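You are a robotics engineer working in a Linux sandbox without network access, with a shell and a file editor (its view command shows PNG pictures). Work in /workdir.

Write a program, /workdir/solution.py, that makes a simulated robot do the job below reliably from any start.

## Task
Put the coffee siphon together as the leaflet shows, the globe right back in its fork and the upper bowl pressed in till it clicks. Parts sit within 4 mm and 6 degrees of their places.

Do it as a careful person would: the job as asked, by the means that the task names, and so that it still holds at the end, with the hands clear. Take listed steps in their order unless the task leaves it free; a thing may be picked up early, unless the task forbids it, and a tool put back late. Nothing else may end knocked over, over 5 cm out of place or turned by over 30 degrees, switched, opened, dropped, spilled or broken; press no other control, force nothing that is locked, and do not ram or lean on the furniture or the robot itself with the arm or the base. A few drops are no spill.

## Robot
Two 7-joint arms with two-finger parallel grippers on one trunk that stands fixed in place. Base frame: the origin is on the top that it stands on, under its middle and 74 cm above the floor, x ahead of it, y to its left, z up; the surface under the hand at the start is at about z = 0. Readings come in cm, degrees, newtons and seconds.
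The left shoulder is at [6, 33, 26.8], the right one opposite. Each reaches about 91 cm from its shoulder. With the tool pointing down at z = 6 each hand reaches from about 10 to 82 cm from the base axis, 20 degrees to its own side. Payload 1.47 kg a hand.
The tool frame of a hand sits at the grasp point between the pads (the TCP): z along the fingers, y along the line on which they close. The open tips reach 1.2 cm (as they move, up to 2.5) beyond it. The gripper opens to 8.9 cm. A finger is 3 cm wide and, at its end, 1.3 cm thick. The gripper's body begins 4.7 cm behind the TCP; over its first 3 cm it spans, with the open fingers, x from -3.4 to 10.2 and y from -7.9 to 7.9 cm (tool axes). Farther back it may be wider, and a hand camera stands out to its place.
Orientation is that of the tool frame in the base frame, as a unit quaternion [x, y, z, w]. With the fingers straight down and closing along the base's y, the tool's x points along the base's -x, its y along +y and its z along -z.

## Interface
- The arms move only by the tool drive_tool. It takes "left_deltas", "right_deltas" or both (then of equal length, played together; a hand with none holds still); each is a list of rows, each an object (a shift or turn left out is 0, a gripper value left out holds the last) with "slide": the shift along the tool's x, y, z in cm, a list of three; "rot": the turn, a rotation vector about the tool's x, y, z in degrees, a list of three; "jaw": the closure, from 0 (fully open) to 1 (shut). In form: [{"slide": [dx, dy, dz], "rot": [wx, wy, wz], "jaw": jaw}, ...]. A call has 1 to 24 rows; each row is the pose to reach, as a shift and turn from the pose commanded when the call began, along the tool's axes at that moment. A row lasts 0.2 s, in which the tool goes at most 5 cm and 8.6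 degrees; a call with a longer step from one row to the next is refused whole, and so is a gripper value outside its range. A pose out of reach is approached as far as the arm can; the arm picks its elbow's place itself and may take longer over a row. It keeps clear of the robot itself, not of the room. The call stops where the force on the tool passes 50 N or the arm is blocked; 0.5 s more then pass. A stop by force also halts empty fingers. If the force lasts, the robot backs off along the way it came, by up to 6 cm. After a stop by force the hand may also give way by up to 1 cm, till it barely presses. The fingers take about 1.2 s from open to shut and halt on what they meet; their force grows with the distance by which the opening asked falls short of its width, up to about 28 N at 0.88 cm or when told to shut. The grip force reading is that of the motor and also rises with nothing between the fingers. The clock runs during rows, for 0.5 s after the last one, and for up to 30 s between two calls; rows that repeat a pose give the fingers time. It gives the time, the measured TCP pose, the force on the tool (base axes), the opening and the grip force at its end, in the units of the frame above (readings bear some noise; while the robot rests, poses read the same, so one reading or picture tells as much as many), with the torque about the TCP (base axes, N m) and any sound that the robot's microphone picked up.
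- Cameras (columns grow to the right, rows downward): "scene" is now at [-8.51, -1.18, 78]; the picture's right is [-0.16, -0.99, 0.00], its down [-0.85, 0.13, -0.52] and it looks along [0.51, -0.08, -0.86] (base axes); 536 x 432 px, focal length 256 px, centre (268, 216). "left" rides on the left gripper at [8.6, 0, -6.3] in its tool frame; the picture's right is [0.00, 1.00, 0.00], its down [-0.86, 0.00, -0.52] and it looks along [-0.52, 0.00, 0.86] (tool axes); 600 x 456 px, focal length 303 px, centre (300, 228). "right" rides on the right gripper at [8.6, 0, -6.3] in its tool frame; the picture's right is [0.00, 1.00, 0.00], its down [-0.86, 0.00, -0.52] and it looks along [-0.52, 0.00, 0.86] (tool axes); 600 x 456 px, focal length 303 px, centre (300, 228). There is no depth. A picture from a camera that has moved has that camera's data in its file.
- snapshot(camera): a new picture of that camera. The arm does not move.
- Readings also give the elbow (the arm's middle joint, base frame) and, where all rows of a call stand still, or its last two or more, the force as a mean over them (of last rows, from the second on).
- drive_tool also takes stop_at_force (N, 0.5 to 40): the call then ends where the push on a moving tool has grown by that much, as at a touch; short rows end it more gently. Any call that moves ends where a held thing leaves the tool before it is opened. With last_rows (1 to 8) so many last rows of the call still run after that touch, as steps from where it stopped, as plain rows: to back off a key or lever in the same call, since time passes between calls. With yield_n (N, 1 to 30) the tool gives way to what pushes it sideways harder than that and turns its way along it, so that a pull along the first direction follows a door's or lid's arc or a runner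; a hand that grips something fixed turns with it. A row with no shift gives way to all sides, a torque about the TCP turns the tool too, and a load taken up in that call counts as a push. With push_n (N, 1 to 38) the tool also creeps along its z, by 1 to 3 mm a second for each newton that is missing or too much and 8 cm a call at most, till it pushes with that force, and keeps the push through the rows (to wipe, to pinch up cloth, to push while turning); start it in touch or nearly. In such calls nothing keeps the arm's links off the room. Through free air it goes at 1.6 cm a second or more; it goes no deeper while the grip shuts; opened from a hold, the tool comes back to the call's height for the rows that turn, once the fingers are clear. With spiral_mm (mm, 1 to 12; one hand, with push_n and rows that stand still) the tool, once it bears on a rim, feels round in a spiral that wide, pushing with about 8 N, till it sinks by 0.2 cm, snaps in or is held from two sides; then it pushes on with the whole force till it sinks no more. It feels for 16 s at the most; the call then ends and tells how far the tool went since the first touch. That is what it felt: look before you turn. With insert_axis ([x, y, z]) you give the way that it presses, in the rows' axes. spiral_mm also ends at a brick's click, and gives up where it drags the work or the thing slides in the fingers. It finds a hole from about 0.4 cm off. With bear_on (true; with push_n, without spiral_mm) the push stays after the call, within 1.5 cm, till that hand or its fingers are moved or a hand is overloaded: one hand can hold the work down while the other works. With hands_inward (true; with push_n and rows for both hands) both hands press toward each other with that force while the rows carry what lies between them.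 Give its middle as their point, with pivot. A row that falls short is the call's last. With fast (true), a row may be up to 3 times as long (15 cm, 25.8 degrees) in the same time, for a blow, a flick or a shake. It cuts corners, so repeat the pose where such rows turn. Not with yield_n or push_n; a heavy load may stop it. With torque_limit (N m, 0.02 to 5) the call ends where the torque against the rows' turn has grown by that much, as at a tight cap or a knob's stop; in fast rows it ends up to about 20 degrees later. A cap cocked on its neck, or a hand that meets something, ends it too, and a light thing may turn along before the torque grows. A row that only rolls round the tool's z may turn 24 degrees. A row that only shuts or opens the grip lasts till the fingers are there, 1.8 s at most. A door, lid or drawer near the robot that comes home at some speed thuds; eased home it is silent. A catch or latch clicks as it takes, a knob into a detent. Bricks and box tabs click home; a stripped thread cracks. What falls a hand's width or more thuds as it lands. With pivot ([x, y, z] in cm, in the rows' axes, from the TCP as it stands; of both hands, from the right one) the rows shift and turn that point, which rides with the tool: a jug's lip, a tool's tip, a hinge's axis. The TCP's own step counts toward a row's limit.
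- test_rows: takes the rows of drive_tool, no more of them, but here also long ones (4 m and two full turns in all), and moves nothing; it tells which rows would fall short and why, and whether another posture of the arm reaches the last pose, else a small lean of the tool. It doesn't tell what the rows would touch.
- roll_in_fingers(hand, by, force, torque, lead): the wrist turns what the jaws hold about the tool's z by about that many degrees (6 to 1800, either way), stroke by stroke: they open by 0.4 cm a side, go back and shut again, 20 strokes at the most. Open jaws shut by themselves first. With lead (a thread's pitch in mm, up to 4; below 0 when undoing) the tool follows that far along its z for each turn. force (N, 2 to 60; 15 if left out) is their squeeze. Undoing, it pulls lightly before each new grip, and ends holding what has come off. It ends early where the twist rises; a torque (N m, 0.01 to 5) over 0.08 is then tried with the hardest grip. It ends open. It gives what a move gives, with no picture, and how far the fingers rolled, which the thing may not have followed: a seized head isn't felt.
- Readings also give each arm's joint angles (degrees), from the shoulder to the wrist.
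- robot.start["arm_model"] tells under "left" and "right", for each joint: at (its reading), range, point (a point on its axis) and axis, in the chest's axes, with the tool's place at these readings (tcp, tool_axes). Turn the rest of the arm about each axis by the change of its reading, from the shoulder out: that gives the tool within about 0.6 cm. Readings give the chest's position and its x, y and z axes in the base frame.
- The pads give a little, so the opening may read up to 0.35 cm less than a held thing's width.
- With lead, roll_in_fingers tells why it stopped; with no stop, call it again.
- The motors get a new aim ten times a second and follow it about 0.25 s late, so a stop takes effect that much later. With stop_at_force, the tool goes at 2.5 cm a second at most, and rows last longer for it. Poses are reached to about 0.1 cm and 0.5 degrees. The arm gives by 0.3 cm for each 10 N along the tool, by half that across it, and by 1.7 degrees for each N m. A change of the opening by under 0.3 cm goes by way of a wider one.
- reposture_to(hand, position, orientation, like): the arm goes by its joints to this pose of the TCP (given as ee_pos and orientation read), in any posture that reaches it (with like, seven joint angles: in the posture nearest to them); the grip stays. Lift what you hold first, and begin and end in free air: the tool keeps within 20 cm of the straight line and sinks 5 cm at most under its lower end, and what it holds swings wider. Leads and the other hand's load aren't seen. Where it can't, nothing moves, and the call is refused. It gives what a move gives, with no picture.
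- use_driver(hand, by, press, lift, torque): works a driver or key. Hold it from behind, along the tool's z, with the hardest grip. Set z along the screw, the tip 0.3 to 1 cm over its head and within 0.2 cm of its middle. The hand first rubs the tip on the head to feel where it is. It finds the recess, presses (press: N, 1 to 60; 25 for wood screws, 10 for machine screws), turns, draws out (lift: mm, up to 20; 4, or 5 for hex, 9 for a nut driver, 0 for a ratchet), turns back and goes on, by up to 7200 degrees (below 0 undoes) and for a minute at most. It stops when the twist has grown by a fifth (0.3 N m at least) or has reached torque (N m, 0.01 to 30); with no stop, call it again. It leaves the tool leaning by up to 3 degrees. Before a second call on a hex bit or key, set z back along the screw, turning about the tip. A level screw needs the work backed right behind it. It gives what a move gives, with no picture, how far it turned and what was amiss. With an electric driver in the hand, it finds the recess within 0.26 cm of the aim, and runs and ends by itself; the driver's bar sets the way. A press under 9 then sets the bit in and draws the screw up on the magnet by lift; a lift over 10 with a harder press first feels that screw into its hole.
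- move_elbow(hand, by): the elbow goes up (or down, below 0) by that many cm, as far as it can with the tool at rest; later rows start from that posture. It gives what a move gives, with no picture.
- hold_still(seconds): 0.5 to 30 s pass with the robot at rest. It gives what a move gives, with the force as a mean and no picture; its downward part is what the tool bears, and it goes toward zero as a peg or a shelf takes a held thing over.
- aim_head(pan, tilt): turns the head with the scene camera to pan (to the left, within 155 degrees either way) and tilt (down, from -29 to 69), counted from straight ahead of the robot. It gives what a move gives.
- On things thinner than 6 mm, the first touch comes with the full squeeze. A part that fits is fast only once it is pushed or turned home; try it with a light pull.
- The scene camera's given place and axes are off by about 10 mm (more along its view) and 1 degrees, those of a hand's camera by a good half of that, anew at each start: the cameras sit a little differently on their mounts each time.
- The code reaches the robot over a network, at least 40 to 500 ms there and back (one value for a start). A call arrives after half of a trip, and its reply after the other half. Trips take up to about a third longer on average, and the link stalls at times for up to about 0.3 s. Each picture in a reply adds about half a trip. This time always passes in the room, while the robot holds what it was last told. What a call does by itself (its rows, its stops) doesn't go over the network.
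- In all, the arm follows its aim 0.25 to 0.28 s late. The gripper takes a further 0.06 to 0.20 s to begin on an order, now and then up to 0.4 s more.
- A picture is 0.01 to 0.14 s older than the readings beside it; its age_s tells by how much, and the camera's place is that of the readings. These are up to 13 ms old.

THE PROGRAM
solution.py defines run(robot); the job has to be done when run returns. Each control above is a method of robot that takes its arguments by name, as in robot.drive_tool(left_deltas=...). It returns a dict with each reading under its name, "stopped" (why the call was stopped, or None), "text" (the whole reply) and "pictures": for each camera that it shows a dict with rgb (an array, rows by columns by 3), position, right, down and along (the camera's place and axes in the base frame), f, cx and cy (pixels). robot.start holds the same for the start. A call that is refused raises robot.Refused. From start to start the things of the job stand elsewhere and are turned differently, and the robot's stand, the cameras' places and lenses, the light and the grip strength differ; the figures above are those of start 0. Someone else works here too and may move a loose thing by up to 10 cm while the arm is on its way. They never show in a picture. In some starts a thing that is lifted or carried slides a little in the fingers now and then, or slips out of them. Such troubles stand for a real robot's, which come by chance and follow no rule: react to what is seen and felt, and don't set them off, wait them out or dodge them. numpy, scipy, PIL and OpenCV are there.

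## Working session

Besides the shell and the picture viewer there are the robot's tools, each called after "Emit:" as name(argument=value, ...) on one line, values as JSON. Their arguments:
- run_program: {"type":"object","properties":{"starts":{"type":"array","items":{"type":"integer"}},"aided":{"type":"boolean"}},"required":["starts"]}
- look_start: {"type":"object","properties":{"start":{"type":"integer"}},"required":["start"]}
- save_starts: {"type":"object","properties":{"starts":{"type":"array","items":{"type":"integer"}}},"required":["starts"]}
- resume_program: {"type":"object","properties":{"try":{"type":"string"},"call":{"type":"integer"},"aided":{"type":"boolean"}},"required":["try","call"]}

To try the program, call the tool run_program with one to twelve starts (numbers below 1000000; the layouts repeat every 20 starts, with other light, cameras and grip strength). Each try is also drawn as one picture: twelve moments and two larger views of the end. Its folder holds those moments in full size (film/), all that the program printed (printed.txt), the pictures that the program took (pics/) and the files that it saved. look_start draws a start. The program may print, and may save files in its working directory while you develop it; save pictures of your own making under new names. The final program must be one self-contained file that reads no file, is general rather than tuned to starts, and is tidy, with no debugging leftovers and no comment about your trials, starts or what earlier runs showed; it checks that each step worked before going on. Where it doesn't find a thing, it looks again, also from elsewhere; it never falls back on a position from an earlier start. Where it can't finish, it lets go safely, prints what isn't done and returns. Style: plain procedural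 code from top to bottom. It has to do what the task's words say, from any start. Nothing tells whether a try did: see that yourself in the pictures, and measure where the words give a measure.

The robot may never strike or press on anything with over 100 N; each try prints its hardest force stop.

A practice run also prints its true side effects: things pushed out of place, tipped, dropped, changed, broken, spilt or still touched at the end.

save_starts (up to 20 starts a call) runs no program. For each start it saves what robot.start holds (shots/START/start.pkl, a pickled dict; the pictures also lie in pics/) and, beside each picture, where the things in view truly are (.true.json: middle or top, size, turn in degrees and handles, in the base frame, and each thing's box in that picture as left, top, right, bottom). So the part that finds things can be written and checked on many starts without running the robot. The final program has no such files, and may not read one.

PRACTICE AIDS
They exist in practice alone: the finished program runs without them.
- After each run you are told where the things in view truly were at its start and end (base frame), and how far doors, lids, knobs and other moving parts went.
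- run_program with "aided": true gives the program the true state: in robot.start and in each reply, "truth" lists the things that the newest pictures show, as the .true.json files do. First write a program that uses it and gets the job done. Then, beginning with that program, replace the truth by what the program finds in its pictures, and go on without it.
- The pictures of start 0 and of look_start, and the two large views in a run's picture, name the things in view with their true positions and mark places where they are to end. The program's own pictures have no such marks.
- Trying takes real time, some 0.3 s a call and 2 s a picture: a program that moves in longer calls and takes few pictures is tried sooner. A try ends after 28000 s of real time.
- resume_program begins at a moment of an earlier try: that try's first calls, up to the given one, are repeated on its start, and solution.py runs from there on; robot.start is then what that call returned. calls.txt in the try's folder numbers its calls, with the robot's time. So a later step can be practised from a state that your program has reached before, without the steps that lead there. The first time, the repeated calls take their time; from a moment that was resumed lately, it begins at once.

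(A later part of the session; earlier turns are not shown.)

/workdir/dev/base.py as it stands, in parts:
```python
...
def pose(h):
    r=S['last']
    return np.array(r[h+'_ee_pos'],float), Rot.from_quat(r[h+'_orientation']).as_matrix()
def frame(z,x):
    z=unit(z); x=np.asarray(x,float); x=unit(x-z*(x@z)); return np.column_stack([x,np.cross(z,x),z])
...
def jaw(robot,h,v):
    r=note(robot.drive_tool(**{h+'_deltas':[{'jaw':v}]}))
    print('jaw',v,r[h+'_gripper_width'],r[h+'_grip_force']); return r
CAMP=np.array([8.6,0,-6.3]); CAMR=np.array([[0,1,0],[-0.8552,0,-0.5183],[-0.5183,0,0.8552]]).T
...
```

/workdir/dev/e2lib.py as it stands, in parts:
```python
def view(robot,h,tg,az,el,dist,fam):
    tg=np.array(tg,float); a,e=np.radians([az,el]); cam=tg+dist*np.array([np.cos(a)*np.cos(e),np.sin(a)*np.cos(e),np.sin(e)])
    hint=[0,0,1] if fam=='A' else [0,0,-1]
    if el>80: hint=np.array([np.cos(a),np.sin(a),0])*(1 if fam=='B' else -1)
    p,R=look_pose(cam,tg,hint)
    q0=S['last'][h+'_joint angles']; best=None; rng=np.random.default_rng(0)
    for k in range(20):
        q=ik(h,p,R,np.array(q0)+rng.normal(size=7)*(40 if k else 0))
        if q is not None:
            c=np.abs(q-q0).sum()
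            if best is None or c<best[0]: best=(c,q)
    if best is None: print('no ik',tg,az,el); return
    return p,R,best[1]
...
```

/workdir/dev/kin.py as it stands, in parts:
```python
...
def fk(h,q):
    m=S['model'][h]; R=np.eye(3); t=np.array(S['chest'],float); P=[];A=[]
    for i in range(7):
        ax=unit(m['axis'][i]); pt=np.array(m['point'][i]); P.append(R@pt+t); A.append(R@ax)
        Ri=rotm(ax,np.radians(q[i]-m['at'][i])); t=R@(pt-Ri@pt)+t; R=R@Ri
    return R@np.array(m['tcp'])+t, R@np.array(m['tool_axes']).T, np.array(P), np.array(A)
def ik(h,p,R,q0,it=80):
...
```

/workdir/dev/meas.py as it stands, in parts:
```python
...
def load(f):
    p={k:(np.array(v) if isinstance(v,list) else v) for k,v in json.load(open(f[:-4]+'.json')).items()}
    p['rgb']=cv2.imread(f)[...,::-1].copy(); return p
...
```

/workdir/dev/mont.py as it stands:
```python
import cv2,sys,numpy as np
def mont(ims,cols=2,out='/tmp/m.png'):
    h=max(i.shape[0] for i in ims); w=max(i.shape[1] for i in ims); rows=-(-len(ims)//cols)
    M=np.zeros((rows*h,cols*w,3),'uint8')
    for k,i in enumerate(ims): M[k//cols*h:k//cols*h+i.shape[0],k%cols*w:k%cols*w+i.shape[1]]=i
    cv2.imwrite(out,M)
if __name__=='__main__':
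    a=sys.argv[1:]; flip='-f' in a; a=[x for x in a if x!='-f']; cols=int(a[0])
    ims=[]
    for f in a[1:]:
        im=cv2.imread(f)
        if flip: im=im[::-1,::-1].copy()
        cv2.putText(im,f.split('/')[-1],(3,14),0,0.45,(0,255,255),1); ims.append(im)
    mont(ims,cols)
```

View /tmp/m.png

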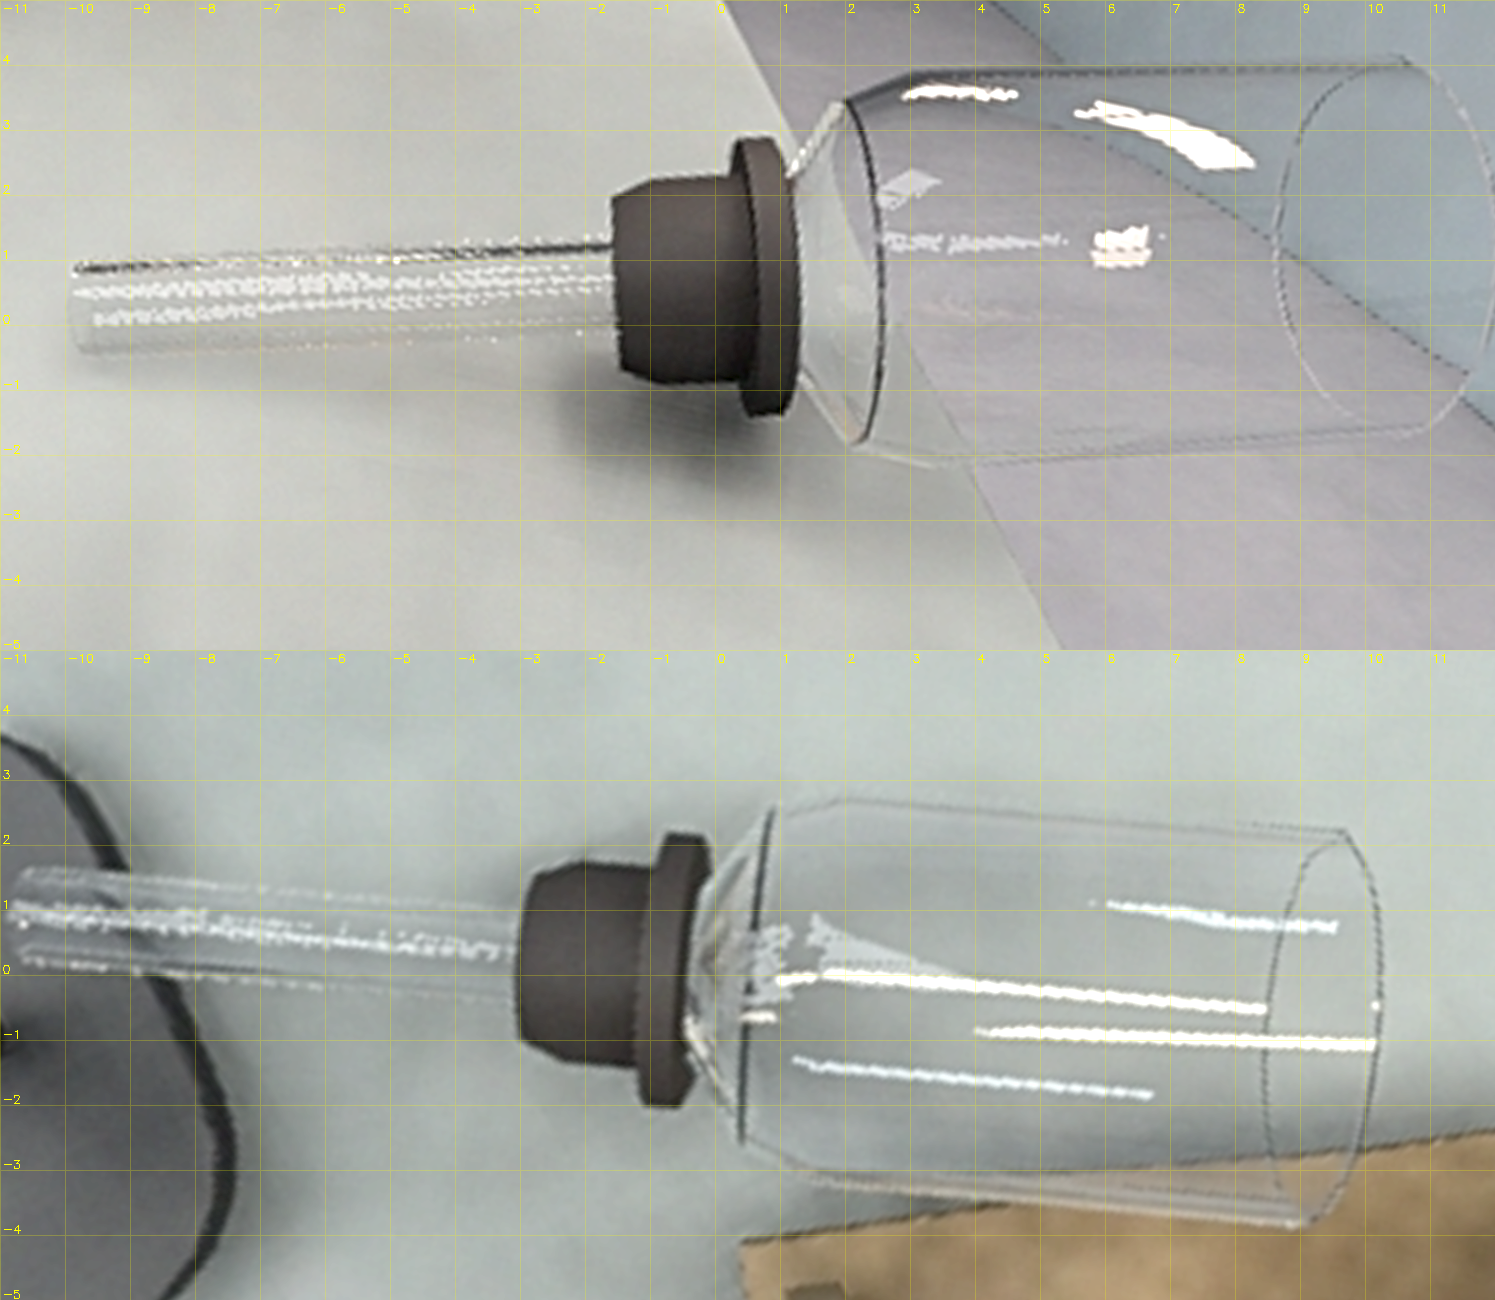

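View /tmp/m1.png

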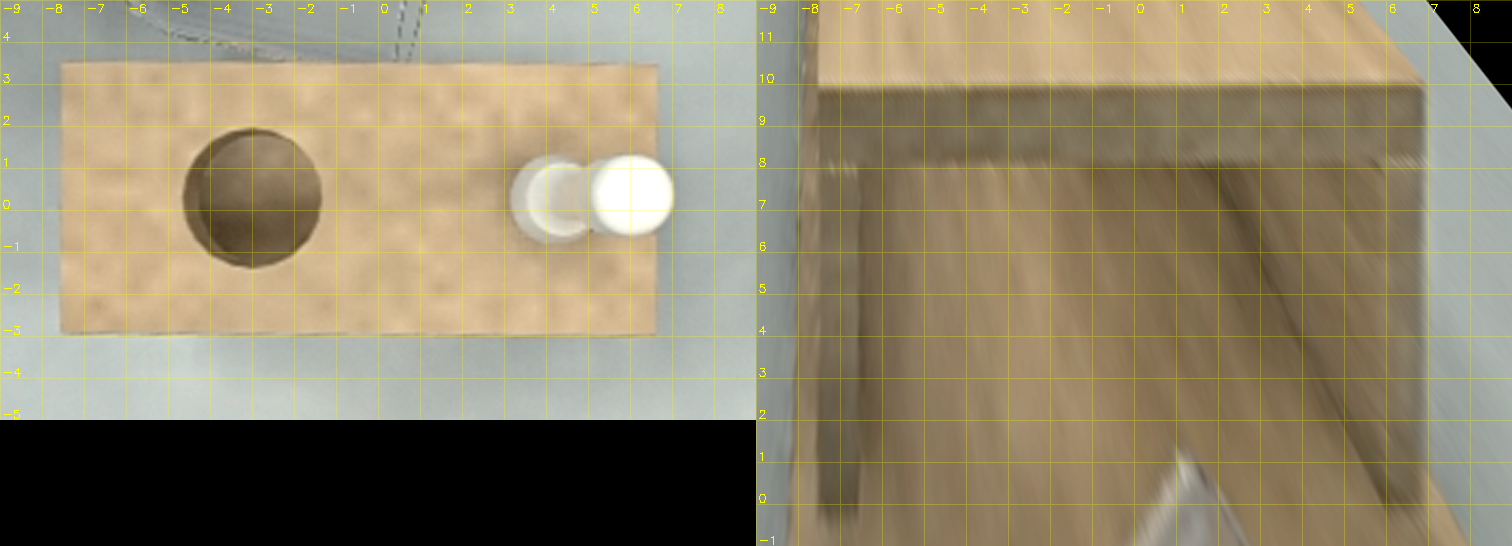

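```bash
mkdir -p /workdir/src; cd /workdir; cat > src/a_geom.py <<'E'
"""Assemble a coffee siphon: burner, globe, upper bowl, filter rod, lid.

Lengths are in cm, angles in degrees, forces in N. Poses are 4 x 4 matrices in the base frame.
"""
import cv2
import numpy as np
from scipy.ndimage import map_coordinates
from scipy.spatial import ConvexHull
from scipy.spatial.transform import Rotation

HANDS = ("left", "right")
UP = np.array([0.0, 0.0, 1.0])

# What is known at the moment: the robot's readings, the things' poses, the cameras' errors.
state = {}


class Trouble(Exception):
    """A step did not go as planned."""


# ---------------------------------------------------------------- poses

def unit(v):
    v = np.asarray(v, float)
    return v / np.maximum(np.linalg.norm(v, axis=-1, keepdims=True), 1e-9)


def shift(x=0.0, y=0.0, z=0.0):
    T = np.eye(4)
    T[:3, 3] = x, y, z
    return T


def turn(x=0.0, y=0.0, z=0.0):
    T = np.eye(4)
    T[:3, :3] = Rotation.from_rotvec([x, y, z], degrees=True).as_matrix()
    return T


def inverse(T):
    return np.linalg.inv(T)


def apply(T, points):
    return points @ np.swapaxes(T[..., :3, :3], -1, -2) + T[..., None, :3, 3]


def from_twist(d):
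    return shift(*d[:3]) @ turn(*d[3:])


def to_twist(T):
    return np.r_[T[:3, 3], Rotation.from_matrix(T[:3, :3]).as_rotvec(degrees=True)]


def angle_between(a, b):
    return np.degrees(np.arccos(np.clip(np.sum(unit(a) * unit(b), -1), -1, 1)))


def polyline(poses, step, angle):
    """The poses with as many put in between as keep the steps within the given sizes."""
    out = [poses[0]]
    for a, b in zip(poses, poses[1:]):
        d = to_twist(inverse(a) @ b)
        n = int(np.ceil(max(np.linalg.norm(d[:3]) / step, np.linalg.norm(d[3:]) / angle, 1e-6)))
        out += [a @ from_twist(d * k / n) for k in range(1, n + 1)]
    return np.array(out)


# ---------------------------------------------------------------- shapes

CELL = 0.05


def distance_field(outline):
    """Signed distance to a flat outline, as a grid and the place of its first cell."""
    low = outline.min(0) - 8
    size = ((outline.max(0) + 8 - low) / CELL).astype(int)
    inside = np.zeros((size[1], size[0]), np.uint8)
    cv2.fillPoly(inside, [np.round((outline - low) / CELL * 16).astype(np.int32)], 1, shift=4)
    out, into = (cv2.distanceTransform(m, cv2.DIST_L2, cv2.DIST_MASK_PRECISE) for m in (1 - inside, inside))
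    return (out - np.maximum(into - 1, 0)) * CELL, low


def sides(outline):
    """Start, span and outward normal of each side of a counter-clockwise outline."""
    span = np.roll(outline, -1, 0) - outline
    return outline, span, unit(span[:, ::-1] * [1, -1])


def spread(length, gap=0.35):
    n = max(1, int(round(length / gap)))
    return (np.arange(n) + 0.5) / n


def lathe(profile, at=np.eye(4), tone=0, glass=False):
    """A turned part from its (radius, height) profile.

    Each row of its edges is a point, the edge's direction and the normals of the two faces.
    tone: -1 if darker than what is mostly behind it, 1 if brighter, else 0.
    """
    start, span, normal = sides(np.array(profile, float))

    def revolve(v, a):
        return np.stack([v[0] * np.cos(a), v[0] * np.sin(a), v[1] + 0 * a], 1)

    edges = []
    facets, half = np.arange(48) * np.pi / 24, np.pi / 48
    for i, (p, d, n) in enumerate(zip(start, span, normal)):
        if p[0] > 0 and normal[i - 1] @ d < 0:
            a = spread(max(2 * np.pi * p[0], 8)) * 2 * np.pi
            edges.append(np.stack([revolve(p, a), revolve((1, 0), a + np.pi / 2),
                                   revolve(normal[i - 1], a), revolve(n, a)], 1))
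        if max(p[0], p[0] + d[0]) > 0 and abs(d[1]) > 0.12:
            for t in spread(np.linalg.norm(d)):
                edges.append(np.stack([revolve(p + t * d, facets), revolve(unit(d), facets),
                                       revolve(n, facets - half), revolve(n, facets + half)], 1))
    whole = np.r_[start, start[::-1] * [-1, 1]] if start[0, 0] == 0 else start
    return {"field": distance_field(whole), "heights": None, "edges": np.concatenate(edges),
            "at": at, "tone": tone, "glass": glass}


def prism(outline, low, high, at=np.eye(4), tone=0):
    """A flat part from its outline and the heights of its two faces."""
    start, span, normal = sides(np.array(outline, float))
    edges = []
    for i, (p, d, n) in enumerate(zip(start, span, normal)):
        for z, face in ((low, -UP), (high, UP)):
            edges += [[[*(p + t * d), z], [*unit(d), 0], [*n, 0], face] for t in spread(np.linalg.norm(d))]
        if normal[i - 1] @ d < 0:
            edges += [[[*p, low + t * (high - low)], UP, [*normal[i - 1], 0], [*n, 0]]
                      for t in spread(high - low)]
    return {"field": distance_field(start), "heights": (low, high), "edges": np.array(edges, float),
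            "at": at, "tone": tone, "glass": False}


def block(x0, x1, y0, y1, z0, z1, **rest):
    return prism([(x0, y0), (x1, y0), (x1, y1), (x0, y1)], z0, z1, **rest)


def arc(x, y, radius, first, last, n=7):
    return [(x + radius * np.cos(a), y + radius * np.sin(a)) for a in np.radians(np.linspace(first, last, n))]


def mirrored(half):
    return half + [(x, -y) for x, y in half[::-1] if abs(y) > 1e-6]


def shape(*parts):
    edges = []
    for part in parts:
        e = part["edges"] @ part["at"][:3, :3].T
        e[:, 0] += part["at"][:3, 3]
        edges.append(e)
        part["from"] = inverse(part["at"])
    counts = [len(e) for e in edges]
    edges = np.concatenate(edges)
    return {"parts": parts, "edges": edges, "box": (edges[:, 0].min(0), edges[:, 0].max(0)),
            "tone": np.repeat([p["tone"] for p in parts], counts),
            "glass": np.repeat([p["glass"] for p in parts], counts)}


def shape_distance(name, points, opaque_only=False):
    """Signed distance from points, given in a thing's own frame, to its surface."""
    best = np.full(len(points), 99.0)
    for part in SHAPES[name]["parts"]:
        if opaque_only and part["glass"]:
            continue
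        x, y, z = apply(part["from"], points).T
        (grid, low), heights = part["field"], part["heights"]
        u, v = (x, y) if heights else (np.hypot(x, y), z)
        u, v = (u - low[0]) / CELL + 0.5, (v - low[1]) / CELL + 0.5
        col, row = np.clip(u, 0, grid.shape[1] - 1), np.clip(v, 0, grid.shape[0] - 1)
        d = grid[row.astype(int), col.astype(int)] + np.maximum(abs(u - col), abs(v - row)) * CELL
        if heights:
            h = np.maximum(heights[0] - z, z - heights[1])
            d = np.where((d > 0) & (h > 0), np.hypot(d, h), np.maximum(d, h))
        best = np.minimum(best, d)
    return best


def distance(things, points, reach=6.0, opaque_only=False):
    """Distance from each point to the nearest of the things; beyond reach it may be too small."""
    best = np.full(len(points), 99.0)
    for name, T in things.items():
        local = apply(inverse(T), points)
        low, high = SHAPES[name]["box"]
        d = np.linalg.norm(np.maximum(np.maximum(low - local, local - high), 0), axis=1)
        near = d < np.minimum(reach, np.maximum(best, 1e-3))
        if near.any():
            d[near] = shape_distance(name, local[near], opaque_only)
        best = np.minimum(best, d)
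    return best


E
cat > src/b_shapes.py <<'E'
# The stand's frame lies under its ring, with x out of the fork; the bowl's at the tip of its tube.
BASE_TOP, FORK_TOP, COLLAR_LOW, GLOBE_TOP = 1.4, 16.2, 9.6, 11.2
BOWL_SEAT, BOWL_RIM, REST_TOP, LID_SEAT = 9.9, 19.5, 10.4, 0.6
ROD_SEAT, ROD_TOP = 4.5, 12.3
ROD_IN_REST = shift(4.5, 0, REST_TOP - ROD_SEAT)
BOARD = shift(9.3, 0, 0.3) @ turn(y=-20)

SHAPES = {
    "stand": shape(
        prism(mirrored(arc(4.4, 3.3, 3, 0, 94) + arc(-8.0, 2.3, 3, 94, 180)), 0, BASE_TOP, tone=-1),
        lathe([(2.7, 1.4), (3.25, 1.4), (3.25, 1.7), (3.1, 1.85), (2.85, 1.85), (2.7, 1.7)], tone=1),
        lathe([(0, 1.4), (0.6, 1.4), (0.6, 4.2), (1.0, 4.2), (1.35, 6), (1.35, 13), (1.0, 15), (0.6, 15),
               (0.6, 16.8), (0.85, 16.9), (0.85, 17.4), (0.6, 17.7), (0, 17.7)], shift(-8.3)),
        prism(mirrored(arc(0, 0, 2, 180, 90) + [(2.7, 2), (3.5, 2.4), (3.5, 3.1), (-1.9, 3.1), (-4.3, 1.1),
                                                (-9.5, 1.1)]), FORK_TOP - 0.6, FORK_TOP)),
    "burner": shape(
        lathe([(0, 0), (2.4, 0), (2.5, 0.1), (2.5, 2.7), (1.2, 3.5), (1.2, 3.8), (0.6, 3.8), (0.6, 4.2),
               (0.4, 4.2), (0.4, 4.6), (0, 4.6)])),
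    "globe": shape(
        lathe([(1.6, COLLAR_LOW), (2.5, COLLAR_LOW), (2.5, GLOBE_TOP), (1.6, GLOBE_TOP)], tone=-1),
        lathe([(0, 0)] + arc(0, 3.9, 4, -77, 62, 14) + [(1.85, COLLAR_LOW), (0, COLLAR_LOW)], glass=True)),
    "bowl": shape(
        lathe([(0, 7.9), (1.3, 7.9), (1.58, 8.5), (1.6, BOWL_SEAT), (2.1, BOWL_SEAT), (2.1, 10.5), (0, 10.5)],
              tone=-1),
        lathe([(0, 0), (0.65, 0), (0.65, 7.9), (0, 7.9)], glass=True),
        lathe([(0, 10.5), (1.5, 10.5), (2.6, 11.4), (3, 12.6), (3, BOWL_RIM), (0, BOWL_RIM)], glass=True)),
    "rod": shape(
        lathe([(0, 0), (0.3, 0), (0.3, ROD_SEAT), (0.9, 4.7), (1.05, 5.3), (0.8, 6.3), (0.45, 6.8), (0.45, 10),
               (0.7, 10.6), (0.7, 12.1), (0.5, ROD_TOP), (0, ROD_TOP)])),
    "lid": shape(
        lathe([(0, 0), (2.6, 0), (2.6, LID_SEAT), (3.1, LID_SEAT), (3.1, 1.05), (0.75, 1.3), (0.75, 1.7),
               (0.9, 1.85), (0.9, 2.95), (0.75, 3.1), (0, 3.1)], tone=-1)),
    "rest": shape(
        block(-7.6, 7.6, -4, 4, 0, 0.6), block(-7, -6, -3.2, 3.2, 0.6, 8.6), block(6, 7, -3.2, 3.2, 0.6, 8.6),
        block(-7, 7, -3.2, 3.2, 8.6, REST_TOP)),
    "leaflet": shape(
        block(-0.3, 0, -21, 21, 0, 27.8, at=BOARD), block(-9.65, 9.65, -21, 21, 0, 0.3)),
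}


E
python3 - <<'E'
import sys; sys.path.insert(0,'/workdir/dev')
from meas import *
ims=[]
for f in ['/workdir/shots/0/pics/000_scene.png','/workdir/shots/9/pics/000_scene.png','/workdir/shots/8/pics/000_scene.png']:
    im=cv2.imread(f)[70:270,290:490]; ims.append(cv2.resize(im,None,fx=3,fy=3,interpolation=cv2.INTER_CUBIC))
mont(ims,3)
E
```

```text
(no output)
```

View /tmp/m.png

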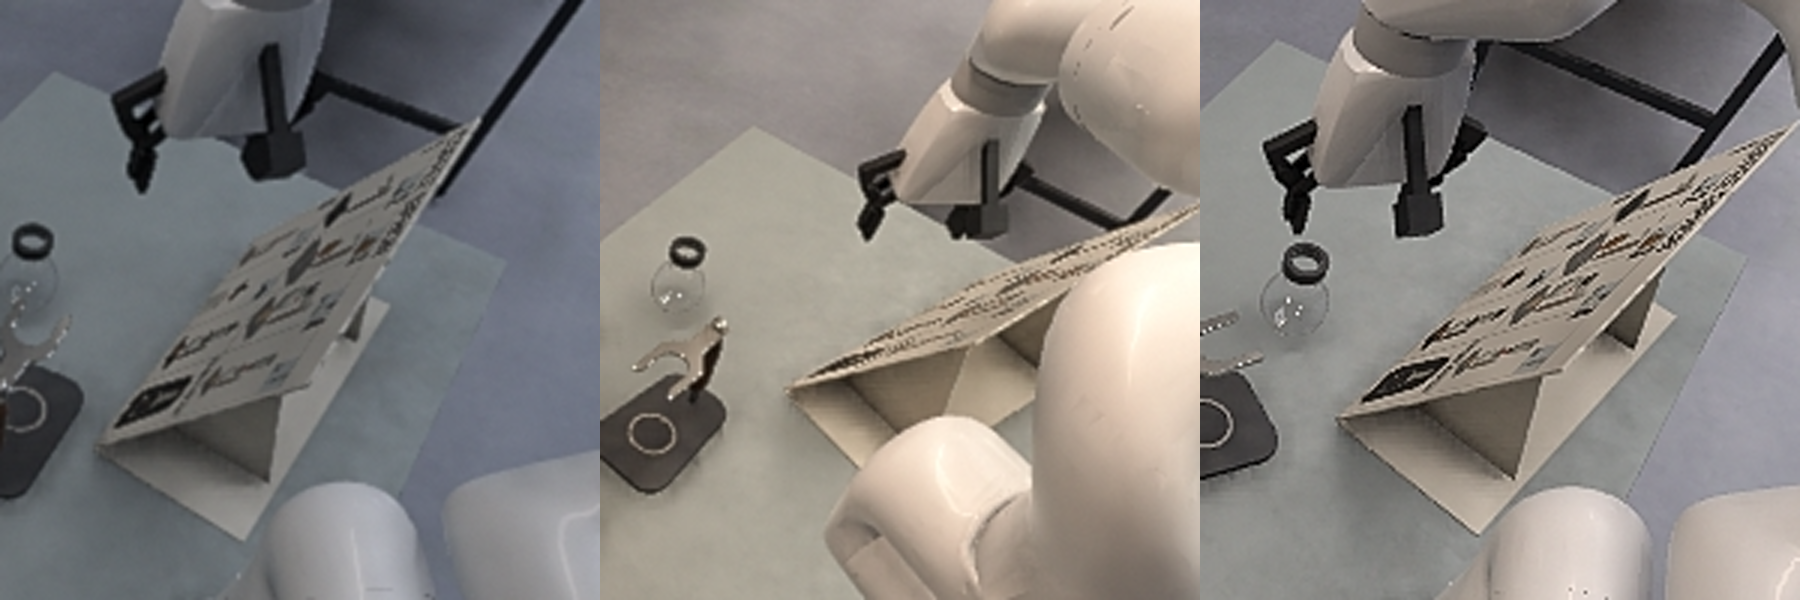

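```bash
cd /workdir; python3 - <<'E'
s=open('src/b_shapes.py').read()
s=s.replace("BOARD = shift(9.3, 0, 0.3) @ turn(y=-20)","BOARD = shift(9.65, 0, 0.4) @ turn(y=-30)")
s=s.replace("block(-0.3, 0, -21, 21, 0, 27.8, at=BOARD), block(-9.65, 9.65, -21, 21, 0, 0.3)),",
"""block(-0.3, 0, -21, 21, 0, 30, at=BOARD), block(-9.65, 9.65, -21, 21, 0, 0.3),
        *[prism([(-8.5, 0.3), (9, 0.3), (-2.5, 20)], y - 0.15, y + 0.15, at=turn(x=90)) for y in (-14, 14)]),""")
open('src/b_shapes.py','w').write(s)
E
cat > src/c_robot.py <<'E'
# ---------------------------------------------------------------- the robot's body

OPEN = 8.9
ELBOW_RANGE = (15, 165)


def tip_depth(width):
    """How far the fingertips reach beyond the TCP at this opening."""
    return np.sqrt(5.5 ** 2 - (width / 2 - 0.9) ** 2) - 3.0


def box_balls(x0, x1, y0, y1, z0, z1, gap=1.3):
    """Balls (x, y, z, radius) that fill a box, with bare points along its edges."""
    low, high = np.minimum([x0, y0, z0], [x1, y1, z1]), np.maximum([x0, y0, z0], [x1, y1, z1])
    r = (high - low).min() / 2
    core = np.meshgrid(*[np.linspace(a + r, b - r, int(np.ceil((b - a - 2 * r) / (1.3 * r) - 1e-6)) + 1)
                         for a, b in zip(low, high)])
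    grid = np.stack(np.meshgrid(*[np.linspace(a, b, int(np.ceil((b - a) / gap)) + 1)
                                  for a, b in zip(low, high)]), -1).reshape(-1, 3)
    rim = grid[(np.isclose(grid, low) | np.isclose(grid, high)).sum(1) >= 2]
    return np.r_[np.stack([*core, 0 * core[0] + r], -1).reshape(-1, 4), np.c_[rim, np.zeros(len(rim))]]


def finger_balls(width):
    y, z = width / 2, tip_depth(width)
    one = np.r_[box_balls(-1.55, 1.55, y, y + 1.3, z - 4.3, z, 1.1),
                [[0, y + 1.1, z - 5, 1.2], [0, y + 1.9, z - 6.1, 1.3]]]
    return np.r_[one, one * [1, -1, 1, 1]]


PALM = np.r_[
    box_balls(-2.7, 2.7, -4.9, 4.9, -10.1, -4.7, 2.5),
    [[0, y, z, 3.5] for y in (-1.8, 0, 1.8) for z in (-10, -12.3)],
    [[0, 0, z, 3.9] for z in (-15, -17.5, -20)],
    [[0, s * y, z, 0.9] for s in (-1, 1) for y, z in ((6.2, -4.6), (6.9, -5.5), (7.5, -6.6), (6.2, -7.3))],
    box_balls(-5.9, -3.4, -1.7, 1.7, -11.8, -8, 2),
    box_balls(7.2, 10.4, -1.5, 1.5, -9, -5.8, 1.7),
    [[x, 0, z, 0.8] for x, z in ((4, -11.6), (5.2, -10.8), (6.4, -10))],
]


def hand_balls(width):
    return np.r_[finger_balls(width), PALM]


def thing_balls(name):
    """Bare points on the surface of a thing that is carried."""
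    points = SHAPES[name]["edges"][:, 0]
    _, keep = np.unique(np.round(points / 1.2), axis=0, return_index=True)
    return np.c_[points[keep], np.zeros(len(keep))]


def moved(T, balls):
    points = apply(T, balls[:, :3])
    return np.concatenate([points, np.broadcast_to(balls[:, 3:], points.shape[:-1] + (1,))], -1)


def chain(hand, q):
    """Tool poses, joint points and joint axes for a stack of postures."""
    model, q = state["arms"][hand], np.atleast_2d(q)
    R, t = np.tile(np.eye(3), (len(q), 1, 1)), np.tile(state["chest"], (len(q), 1))
    points, axes = [], []
    for i, (point, axis) in enumerate(zip(np.array(model["point"]), unit(model["axis"]))):
        points.append(R @ point + t)
        axes.append(R @ axis)
        a = np.radians(q[:, i] - model["at"][i])[:, None, None]
        K = np.cross(np.eye(3), axis)
        R = R @ (np.eye(3) + np.sin(a) * K + (1 - np.cos(a)) * (K @ K))
        t = points[-1] - R @ point
    T = np.tile(np.eye(4), (len(q), 1, 1))
    T[:, :3, :3] = R @ Rotation.from_matrix(np.array(model["tool_axes"]).T).as_matrix()
    T[:, :3, 3] = R @ np.array(model["tcp"]) + t
    return T, np.stack(points, 1), np.stack(axes, 1)


def arm_balls(T, points, axes):
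    """Balls round the upper arm (the first 7), the elbow and forearm (9) and the wrist (the last 6)."""
    shoulder, top, elbow, wrist, flange = (points[:, i] for i in (1, 2, 3, 4, 6))
    upper, fore = top - shoulder, axes[:, 4] * np.sign(np.sum(axes[:, 4] * (elbow - wrist), 1))[:, None]
    knee, head = (wrist + 22 * fore + elbow) / 2, flange - 9.7 * T[:, :3, 2]
    balls = [(shoulder + f * upper + s * 6 * axes[:, 1], 5.8) for f in (0.1, 0.3) for s in (-1, 1)]
    balls += [(shoulder + f * upper, 6.5) for f in (0.5, 0.7, 0.9)]
    balls += [(p + s * 5 * axes[:, 3], 5.3) for p in (elbow, knee) for s in (-1, 1)]
    balls += [(wrist + d * fore, r) for d, r in ((24, 6), (19, 5), (14, 5), (10, 6), (6, 7))]
    balls += [(wrist + s * 3.5 * axes[:, 5], 4.4) for s in (-1, 1)]
    balls += [(p, 4.2) for p in (head, head - 2 * T[:, :3, 2], head + 3 * T[:, :3, 2], (head + wrist) / 2)]
    return np.stack([np.c_[p, np.full(len(p), r)] for p, r in balls], 1)


def column_balls(hand):
    x, y, z = np.array(state["arms"][hand]["point"][0]) + state["chest"]
    return np.array([[x, y, h, 6.3] for h in np.linspace(0, z, 7)])


MAST = np.array([[0, 0, 2, 6], [0, 0, 6, 6], [3, 0, 10, 3.5]]
                + [[-0.11 * z, 0, z, 4.0] for z in range(10, 72, 4)] + [[-8, 0, 78, 10]], float)
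ROUGH_HAND = np.array([[0, -4, -1, 3.5], [0, 4, -1, 3.5], [0, -3.5, -6.5, 5], [0, 3.5, -6.5, 5],
                       [0, 0, -12, 6.3], [0, 0, -18, 4.5], [8.5, 0, -7.5, 3]])


def body_balls(hand):
    """One arm as it stands now, with its hand and column."""
    frames = chain(hand, joints(hand))
    return np.r_[arm_balls(*frames)[0], moved(frames[0][0], ROUGH_HAND), column_balls(hand)]


def other(hand):
    return HANDS[hand == "left"]


def joints(hand):
    return np.array(state["reading"][hand + "_joint angles"], float)


def tool_pose(hand):
    T = shift(*state["reading"][hand + "_ee_pos"])
    T[:3, :3] = Rotation.from_quat(state["reading"][hand + "_orientation"]).as_matrix()
    return T


def opening(hand):
    return state["reading"][hand + "_gripper_width"]


def joint_range(hand):
    limits = np.array(state["arms"][hand]["range"], float) + [4, -4]
    limits[3] = ELBOW_RANGE
    return limits.T


def solve_arm(hand, poses, seeds, rounds=40):
    """Postures for a stack of tool poses, each from its seed, and which of them reach their pose."""
    q, (low, high) = np.array(seeds, float), joint_range(hand)
    poses = np.broadcast_to(poses, (len(q), 4, 4))
    busy = np.arange(len(q))
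    for _ in range(rounds):
        T, points, axes = chain(hand, q[busy])
        twist = Rotation.from_matrix(poses[busy, :3, :3] @ T[:, :3, :3].transpose(0, 2, 1)).as_rotvec()
        error = np.c_[poses[busy, :3, 3] - T[:, :3, 3], 20 * twist]
        J = np.concatenate([np.cross(axes, T[:, None, :3, 3] - points), 20 * axes], 2)
        step = np.degrees(J @ np.linalg.solve(J.transpose(0, 2, 1) @ J + 2 * np.eye(6), error[..., None]))[..., 0]
        step /= np.maximum(1, abs(step).max(1, keepdims=True) / 25)
        q[busy] = np.clip(q[busy] + step, low, high)
        busy = busy[np.linalg.norm(error, axis=1) > 0.05]
        if not len(busy):
            break
    return q, ~np.isin(np.arange(len(q)), busy)


def seed_postures(hand, poses, rng):
    """Random postures with the elbow up and the arm turned toward each pose."""
    n, model = len(poses), state["arms"][hand]
    way = poses[:, :3, 3] - 20 * poses[:, :3, 2] - model["point"][0]
    q = rng.uniform([-45, -40, -50, 50, -170, -40, -170], [45, 40, 50, 140, 170, 140, 170], (n, 7))
    q[:, 0] += np.degrees(np.arctan2(way[:, 1], way[:, 0])) * model["axis"][0][2]
    return np.clip(q, *joint_range(hand))


# ---------------------------------------------------------------- clearances

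def world_gap(balls, things, reach=3.0):
    """Least gap of each set of balls to the things and the table."""
    flat = balls.reshape(-1, 4)
    gap = np.minimum(distance(things, flat[:, :3], reach + flat[:, 3]), flat[:, 2]) - flat[:, 3]
    return gap.reshape(balls.shape[:-1]).min(-1)


def balls_gap(a, b):
    d = np.linalg.norm(a[..., :, None, :3] - b[..., None, :, :3], axis=-1)
    return (d - a[..., :, None, 3] - b[..., None, :, 3]).min((-1, -2))


def arm_gap(hand, q, things):
    """Least gap of each posture's links to the things, and of its links and hand to the robot."""
    frames = chain(hand, q)
    arm, rough = arm_balls(*frames), moved(frames[0], ROUGH_HAND)
    end = np.concatenate([arm[:, -6:], rough], 1)
    return np.min([world_gap(arm, things), balls_gap(arm, MAST),
                   balls_gap(rough, MAST) + 1,
                   balls_gap(np.concatenate([arm, rough], 1), body_balls(other(hand))) - 1,
                   balls_gap(end, column_balls(hand)), balls_gap(end, arm[:, :7]) + 1,
                   balls_gap(rough, arm[:, 7:13]) + 2], 0)


def follow(hand, q, path):
    """The postures along a stack of tool paths, from the first ones on, and which paths are kept to."""
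    postures, good = [q], np.ones(len(q), bool)
    for k in range(1, path.shape[1]):
        q, reached = solve_arm(hand, path[:, k], q, 8)
        good &= reached & (abs(q - postures[-1]).max(1) < 22)
        postures.append(q)
    return np.stack(postures, 1), good


def rank_postures(hand, paths, things, near, tries=10):
    """Ways for the arm along tool paths of equal length: (cost, path's index, postures), the best first."""
    rng = np.random.default_rng(state["plans"])
    state["plans"] += 1
    index = np.repeat(np.arange(len(paths)), tries)
    seeds = seed_postures(hand, paths[index, 0], rng)
    seeds[::tries] = near
    q, good = solve_arm(hand, paths[index, 0], seeds)
    if good.any():
        good[good] = arm_gap(hand, q[good], things) > 1
    if not good.any():
        return []
    q, kept = follow(hand, q[good], paths[index[good]])
    q, index = q[kept], index[good][kept]
    if not len(q):
        return []
    gap = arm_gap(hand, q.reshape(-1, 7), things).reshape(len(q), -1).min(1)
    low, high = joint_range(hand)
    slack = np.minimum(q - low, high - q).min((1, 2))
    bend = abs(q[:, :, 5]).min(1)
    elbow = chain(hand, q[:, -1])[1][:, 3, 2]
    cost = (np.maximum(4 - gap, 0) + np.maximum(20 - slack, 0) / 7 + np.maximum(20 - bend, 0) / 10
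            + np.maximum(50 - elbow, 0) / 8 + abs(q[:, 0] - near).sum(1) / 300)
    return [(cost[i], index[i], q[i]) for i in np.argsort(cost) if gap[i] > 1 and slack[i] > 1]


def joint_route(hand, start, goal, things, load, upright=None):
    """A free route in joint space for the arm with these balls at its tool, or None.

    upright: a direction of the tool that has to stay roughly vertical.
    """
    def room(q, hand_margin, arm_margin):
        T = chain(hand, q)[0]
        balls = moved(T, load)
        gap = np.minimum(world_gap(balls, things) - hand_margin, arm_gap(hand, q, things) - arm_margin)
        gap = np.minimum(gap, balls_gap(balls[:, ::12], np.r_[MAST, column_balls(hand)]))
        return gap if upright is None else np.minimum(gap, (30 - angle_between(T[:, :3, :3] @ upright, UP)) / 5)

    ends = np.array([start, goal])
    excused = np.maximum(-room(ends, 2.5, 2.0), 0) + 0.1

    def free(a, b):
        q = np.linspace(a, b, int(abs(b - a).max() / 2) + 2)
        away = abs(q[:, None] - ends).max(2)
        excuse = (excused * np.clip(1.3 - away / 15, 0, 1)).max(1)
        return all((room(q[part], 2.5, 2.0) + excuse[part] >= 0).all() for part in (np.s_[::-6], np.s_[:]))

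    if free(start, goal):
        return [start, goal]
    rng, (low, high) = np.random.default_rng(state["plans"]), joint_range(hand)
    trees = [[[start]], [[goal]]]
    for attempt in range(160):
        grown, fixed = trees[attempt % 2], trees[1 - attempt % 2]
        base = grown[rng.integers(len(grown))] if attempt > 12 else grown[0]
        node = base[-1] + rng.uniform(0, 0.6) * (fixed[0][0] - base[-1]) + rng.normal(0, 4 + attempt / 6, 7)
        T = chain(hand, node)[0][0]
        if upright is not None:
            tilt = np.cross(T[:3, :3] @ upright, UP)
            T[:3, :3] = Rotation.from_rotvec(unit(tilt) * angle_between(T[:3, :3] @ upright, UP),
                                             degrees=True).as_matrix() @ T[:3, :3]
        T[2, 3] = max(T[2, 3], rng.uniform(15, 45))
        node = solve_arm(hand, T, [np.clip(node, low, high)], 10)[0][0]
        if not free(base[-1], node):
            continue
        grown.append(base + [node])
        for branch in sorted(fixed, key=lambda b: abs(b[-1] - node).sum())[:2]:
            if free(node, branch[-1]):
                route = grown[-1] + branch[::-1]
                return route[::-1] if attempt % 2 else route
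    return None


E
cat > dev/load.py <<'E'
import sys,glob,pickle,json,time
sys.path.insert(0,'/workdir/dev')
for _f in sorted(glob.glob('/workdir/src/[a-z]_*.py')): exec(compile(open(_f).read(),_f,'exec'))
np.set_printoptions(precision=2, suppress=True, linewidth=170)
def start_of(s): return pickle.load(open(f'/workdir/shots/{s}/start.pkl','rb'))
def truth_of(s):
    T={}
    for c in ['scene','left','right']:
        for t in json.load(open(f'/workdir/shots/{s%20}/pics/000_{c}.true.json'))['things']: T[t['name']]=t
    return T
exec(open('/workdir/dev/truth.py').read())
E
cat > dev/truth.py <<'E'
NAMES={'siphon stand':'stand','spirit burner':'burner','glass globe':'globe','filter rod':'rod','siphon lid':'lid','upper bowl':'bowl','leaflet':'leaflet','wooden bowl rest':'rest'}
BOWL_AZ={0:116,1:116,2:-55,3:56,4:102,5:-130,6:-139,7:141,8:-118,9:14,10:-31,11:138,12:109,13:147,14:54,15:33,16:43,17:-78,18:32,19:30}
def true_things(T,layout=None):
    out={}
    for n,t in T.items():
        n=NAMES[n]; x,y,z=t['centre']; h=t['size'][2]; P=shift(x,y,round(z-h/2,1) if n=='rod' else 0)
        if n=='stand': P=P@turn(z=t['yaw']-90)@shift(1.8)
        elif n=='leaflet': P=P@turn(z=t['yaw']-90)
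        elif n=='rest': P=P@turn(z=t['yaw'])
        elif n=='bowl': P=shift(x,y,z)@turn(z=BOWL_AZ.get(layout,0))@turn(y=t['tilt'])@shift(z=-9.75)
        out[n]=P
    return out
E
python3 - <<'E'
import time; t=time.time()
exec(open('/workdir/dev/load.py').read())
print(time.time()-t,{n:len(s['edges']) for n,s in SHAPES.items()},len(hand_balls(8)),{n:len(thing_balls(n)) for n in SHAPES})
st=start_of(0); state.update(arms=st['arm_model'],chest=np.array(st['chest position']),reading=st,plans=0)
th=true_things(truth_of(0),0)
for h in HANDS: print(chain(h,joints(h))[0][0][:3,3],tool_pose(h)[:3,3],arm_gap(h,joints(h),th))
paths=np.array([polyline([shift(44,-7,25)@turn(z=a)@turn(x=180),shift(44,-7,5)@turn(z=a)@turn(x=180)],4,10) for a in range(0,360,15)])
t=time.time(); r=rank_postures('right',paths,th,joints('right')); print(time.time()-t,len(r),r[0][:2],r[0][2][0])
t=time.time(); print(joint_route('right',joints('right'),r[0][2][0],th,hand_balls(8.9)),time.time()-t)
E
```

```text
1.44181227684021 {'stand': 3585, 'burner': 874, 'globe': 2909, 'bowl': 3187, 'rod': 1985, 'lid': 996, 'rest': 876, 'leaflet': 2234} 215 {'stand': 317, 'burner': 58, 'globe': 229, 'bowl': 196, 'rod': 35, 'lid': 62, 'rest': 180, 'leaflet': 366}
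[50.56  1.05 31.39] [50.55  1.02 31.44] [16.93]
[ 38.7  -31.    34.77] [ 38.67 -31.02  34.75] [3.95]Traceback (most recent call last):
  File "<stdin>", line 7, in <module>
ValueError: setting an array element with a sequence. The requested array has an inhomogeneous shape after 1 dimensions. The detected shape was (24,) + inhomogeneous part.
```

```bash
cd /workdir; python3 - <<'E'
s=open('src/a_geom.py').read()
s=s.replace("n = int(np.ceil(max(np.linalg.norm(d[:3]) / step, np.linalg.norm(d[3:]) / angle, 1e-6)))","n = max(1, int(np.ceil(max(np.linalg.norm(d[:3]) / step, np.linalg.norm(d[3:]) / angle) - 1e-6)))")
s=s.replace('''CELL = 0.05


def distance_field(outline):
    """Signed distance to a flat outline, as a grid and the place of its first cell."""
    low = outline.min(0) - 8
    size = ((outline.max(0) + 8 - low) / CELL).astype(int)
''','''def distance_field(outline):
    """Signed distance to a flat outline: a grid, the place of its first cell and the cells' size."""
    low, high = outline.min(0) - 8, outline.max(0) + 8
    cell = (high - low).max() / 700
    size = ((high - low) / cell).astype(int)
''').replace("* CELL, low","* cell, low, cell").replace("(grid, low), heights","(grid, low, cell), heights").replace("CELL","cell")
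open('src/a_geom.py','w').write(s)
s=open('src/b_shapes.py').read()
s=s.replace("for y in (-14, 14)]),\n","""for y in (-14, 14)]),
    "unseen": shape(
        prism(mirrored([(100, 90), (-30, 90), (-30, 34)] + arc(6, 33, 16, 175, -175, 16) + [(-30, 32)]), 0, 27)),
""")
open('src/b_shapes.py','w').write(s)
E
cat > src/e_move.py <<'E'
# ---------------------------------------------------------------- moving

def call(control, **arguments):
    """Use one of the robot's controls and keep its readings."""
    reply = getattr(state["robot"], control)(**arguments)
    if "left_ee_pos" in reply:
        state["reading"] = reply
    return reply


def drive(hand, poses, **options):
    """Move the tool through the poses, one row each. Returns why it stopped, or None."""
    for first in range(0, len(poses), 24):
        part = poses[first:first + 24]
        twists = [to_twist(inverse(state["aim"][hand]) @ T) for T in part]
        rows = [{"slide": d[:3].tolist(), "rot": d[3:].tolist()} for d in twists]
        stopped = call("drive_tool", **{hand + "_deltas": rows}, **options)["stopped"]
        state["aim"][hand] = tool_pose(hand) if stopped else part[-1]
        if stopped:
            return stopped
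    return None


def glide(hand, *poses, step=2.0, **options):
    """Move the tool in straight lines from pose to pose. Returns why it stopped, or None."""
    return drive(hand, polyline([state["aim"][hand], *poses], step, 2 * step)[1:], **options)


def set_opening(hand, width):
    call("drive_tool", **{hand + "_deltas": [{"jaw": float(np.clip(1 - width / OPEN, 0, 1))}]})


def rest(seconds=0.5):
    return call("hold_still", seconds=seconds)


def surroundings(*without):
    return {name: T for name, T in state["things"].items() if name not in without}


def travel(hand, goal, route):
    """Take the arm along a route in joint space, to end with its tool at the goal."""
    stops = []
    for a, b in zip(route, route[1:]):
        stops += list(np.linspace(a, b, int(abs(b - a).max() / 60) + 2)[1:])
    for k, q in enumerate(stops):
        T = goal if k == len(stops) - 1 else chain(hand, q)[0][0]
        try:
            reply = call("reposture_to", hand=hand, position=T[:3, 3].tolist(),
                         orientation=Rotation.from_matrix(T[:3, :3]).as_quat().tolist(), like=q.tolist())
        except state["robot"].Refused as refusal:
            raise Trouble(f"the {hand} arm found no way: {refusal}") from refusal
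        state["aim"][hand] = tool_pose(hand) if reply["stopped"] else T
        if reply["stopped"]:
            raise Trouble(f"the {hand} arm stopped: {reply['stopped']}")


def go_to_one_of(hand, poses, tries=6):
    """Take the empty hand to the easiest of the poses. Tells whether there was one."""
    things, balls = surroundings(), hand_balls(opening(hand))
    poses = poses[world_gap(moved(poses, balls), things) > 2.5]
    if len(poses):
        for _, i, q in rank_postures(hand, poses[:, None], things, joints(hand), tries)[:4]:
            route = joint_route(hand, joints(hand), q[0], things, balls)
            if route:
                travel(hand, poses[i], route)
                return True
    return False


def park(hand):
    """Fold an arm away, high and to its own side."""
    side = 1 if hand == "left" else -1
    for x, y in ((22, 62), (34, 50), (6, 66)):
        poses = np.array([shift(x, side * y, 46) @ turn(z=a) @ turn(x=180) for a in range(0, 360, 30)])
        if np.linalg.norm(tool_pose(hand)[:3, 3] - poses[0, :3, 3]) < 2 or go_to_one_of(hand, poses):
            return


CAMERA = shift(8.6, 0, -6.3) @ turn(y=-31.2) @ turn(z=90)


def view_poses(target, away, leans, bearings, rolls=range(0, 360, 30)):
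    """Tool poses that aim the hand's camera at a point, leaning from straight above toward the bearings."""
    return np.array([shift(*target) @ turn(z=b) @ turn(y=lean) @ shift(z=away) @ turn(z=r - b) @ turn(x=180)
                     for lean in leans for b in bearings for r in rolls]) @ inverse(CAMERA)


E
cat > dev/r_data.py <<'E'
import pickle,time
def shot(cam,tag):
    rest()
    r=call('snapshot',camera=cam); p=r['pictures'][cam]
    LOG.append(dict(cam=cam,tag=tag,pic=p,reading={k:v for k,v in state['reading'].items() if k not in('pictures','text')}))
LOG=[]
def run(robot):
    np.set_printoptions(precision=2,suppress=True,linewidth=170)
    st=robot.start
    state.update(robot=robot,arms=st['arm_model'],chest=np.array(st['chest position']),reading=st,plans=0,things={'unseen':np.eye(4)})
    state['aim']={h:tool_pose(h) for h in HANDS}
    for h in HANDS: glide(h,shift(z=44-tool_pose(h)[2,3])@tool_pose(h),step=4)
    for h in HANDS: park(h); print(h,joints(h),tool_pose(h)[:3,3])
    call('aim_head',pan=0,tilt=60)
    shot('scene','survey')
    for h in HANDS:
        sd=1 if h=='left' else -1
        for (x,y),lean,bear,roll in [((40,30),10,90,0),((50,5),15,135,90),((22,2),20,45,200)]:
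            t=time.time()
            ok=go_to_one_of(h,view_poses((x,sd*y,0),54,[lean],[sd*bear],[90+sd*(roll+d) for d in(-20,0,20)]))
            print(h,ok,joints(h),tool_pose(h)[:3,3],round(time.time()-t,1),state['reading']['time_s'])
            if ok: shot(h,'survey')
        park(h)
    pickle.dump(dict(log=LOG,start={k:v for k,v in st.items() if k!='pictures'}),open('data.pkl','wb'))
E
cat src/[a-z]_*.py dev/r_data.py > solution.py
```

```text
(no output)
```

Emit:
run_program(starts=[0], aided=true)

```text
start 0: the program ran to its end; ended at 80 s after 53 calls; force stops 0; side effects: none; picture: runs/007_start0/film.png
truly, at the start (base frame, cm): siphon stand middle [36.4, -17.7, 8.9], turned 53.0 degrees; spirit burner middle [44.7, -6.9, 2.3], turned 21.0 degrees; glass globe middle [55.6, -23.6, 5.6], turned 129.0 degrees; filter rod middle [24.0, 10.1, 12.1], turned 128.0 degrees; siphon lid middle [46.2, 5.3, 1.6], turned 172.0 degrees; upper bowl middle [24.9, -5.0, 2.8], turned -155.0 degrees; leaflet middle [39.5, -48.3, 13.3], turned 133.0 degrees; wooden bowl rest middle [26.8, 6.5, 5.2], turned 128.0 degrees
truly, at the end (base frame, cm): siphon stand middle [36.4, -17.7, 8.9], turned 53.0 degrees; spirit burner middle [44.7, -6.9, 2.3], turned 21.0 degrees; glass globe middle [55.6, -23.6, 5.6], turned 129.0 degrees; filter rod middle [24.0, 10.1, 12.1], turned 128.0 degrees; siphon lid middle [46.2, 5.3, 1.6], turned 172.0 degrees; upper bowl middle [24.9, -5.0, 2.8], turned -155.0 degrees; leaflet middle [39.5, -48.3, 13.3], turned 133.0 degrees
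left [ -49.2  -23.    -8.2  100.5   -3.4  102.1 -117.5] [21.87 62.   45.98]
right [ -57.9  -22.2   -2.3  100.1   -0.9  102.3 -120. ] [ 22.   -62.07  45.97]
left True [ -4.1  12.    1.9  66.2  -4.  130.7 153.7] [43.83 36.28 43.69] 6.2 23.1
left True [  -8.4  -18.4    7.3  112.1   41.7   89.8 -116.9] [43.33 16.91 42.19] 7.1 33.8
left True [ 48.8 -27.1   2.4 110.5 -10.1  95.3  90.5] [29.7  10.27 42.89] 5.4 42.4
right True [ 24.6  14.3 -35.   65.9   1.6 130.8 146.6] [ 43.85 -36.25  43.69] 7.3 57.7
right True [  20.   -19.5  -15.   113.4   34.9   84.1 -111.6] [ 43.32 -16.84  42.18] 7.6 68.1
right True [ 20.1 -30.3  21.3 111.   -0.2  93.8  79.3] [ 29.71 -10.24  42.87] 6.0 76.4
```

```bash
cd /workdir; ls runs/007_start0; head -30 runs/007_start0/calls.txt | tr '\n' ';'; python3 dev/mont.py 3 $(ls runs/007_start0/pics/*.png | grep -v 000_)
```

```text
calls.txt
data.pkl
film
film.png
pics
printed.txt
solution.py
1 1.4 s drive_tool;2 2.6 s drive_tool;3 4.5 s reposture_to;4 6.0 s reposture_to;5 7.9 s reposture_to;6 9.7 s reposture_to;7 11.3 s reposture_to;8 12.5 s aim_head;9 13.5 s hold_still;10 13.6 s snapshot;11 15.7 s reposture_to;12 17.6 s reposture_to;13 19.4 s reposture_to;14 21.3 s reposture_to;15 23.1 s reposture_to;16 24.2 s hold_still;17 24.3 s snapshot;18 26.4 s reposture_to;19 28.2 s reposture_to;20 30.1 s reposture_to;21 31.9 s reposture_to;22 33.8 s reposture_to;23 34.9 s hold_still;24 34.9 s snapshot;25 37.0 s reposture_to;26 38.8 s reposture_to;27 40.6 s reposture_to;28 42.4 s reposture_to;29 43.5 s hold_still;30 43.5 s snapshot;
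```

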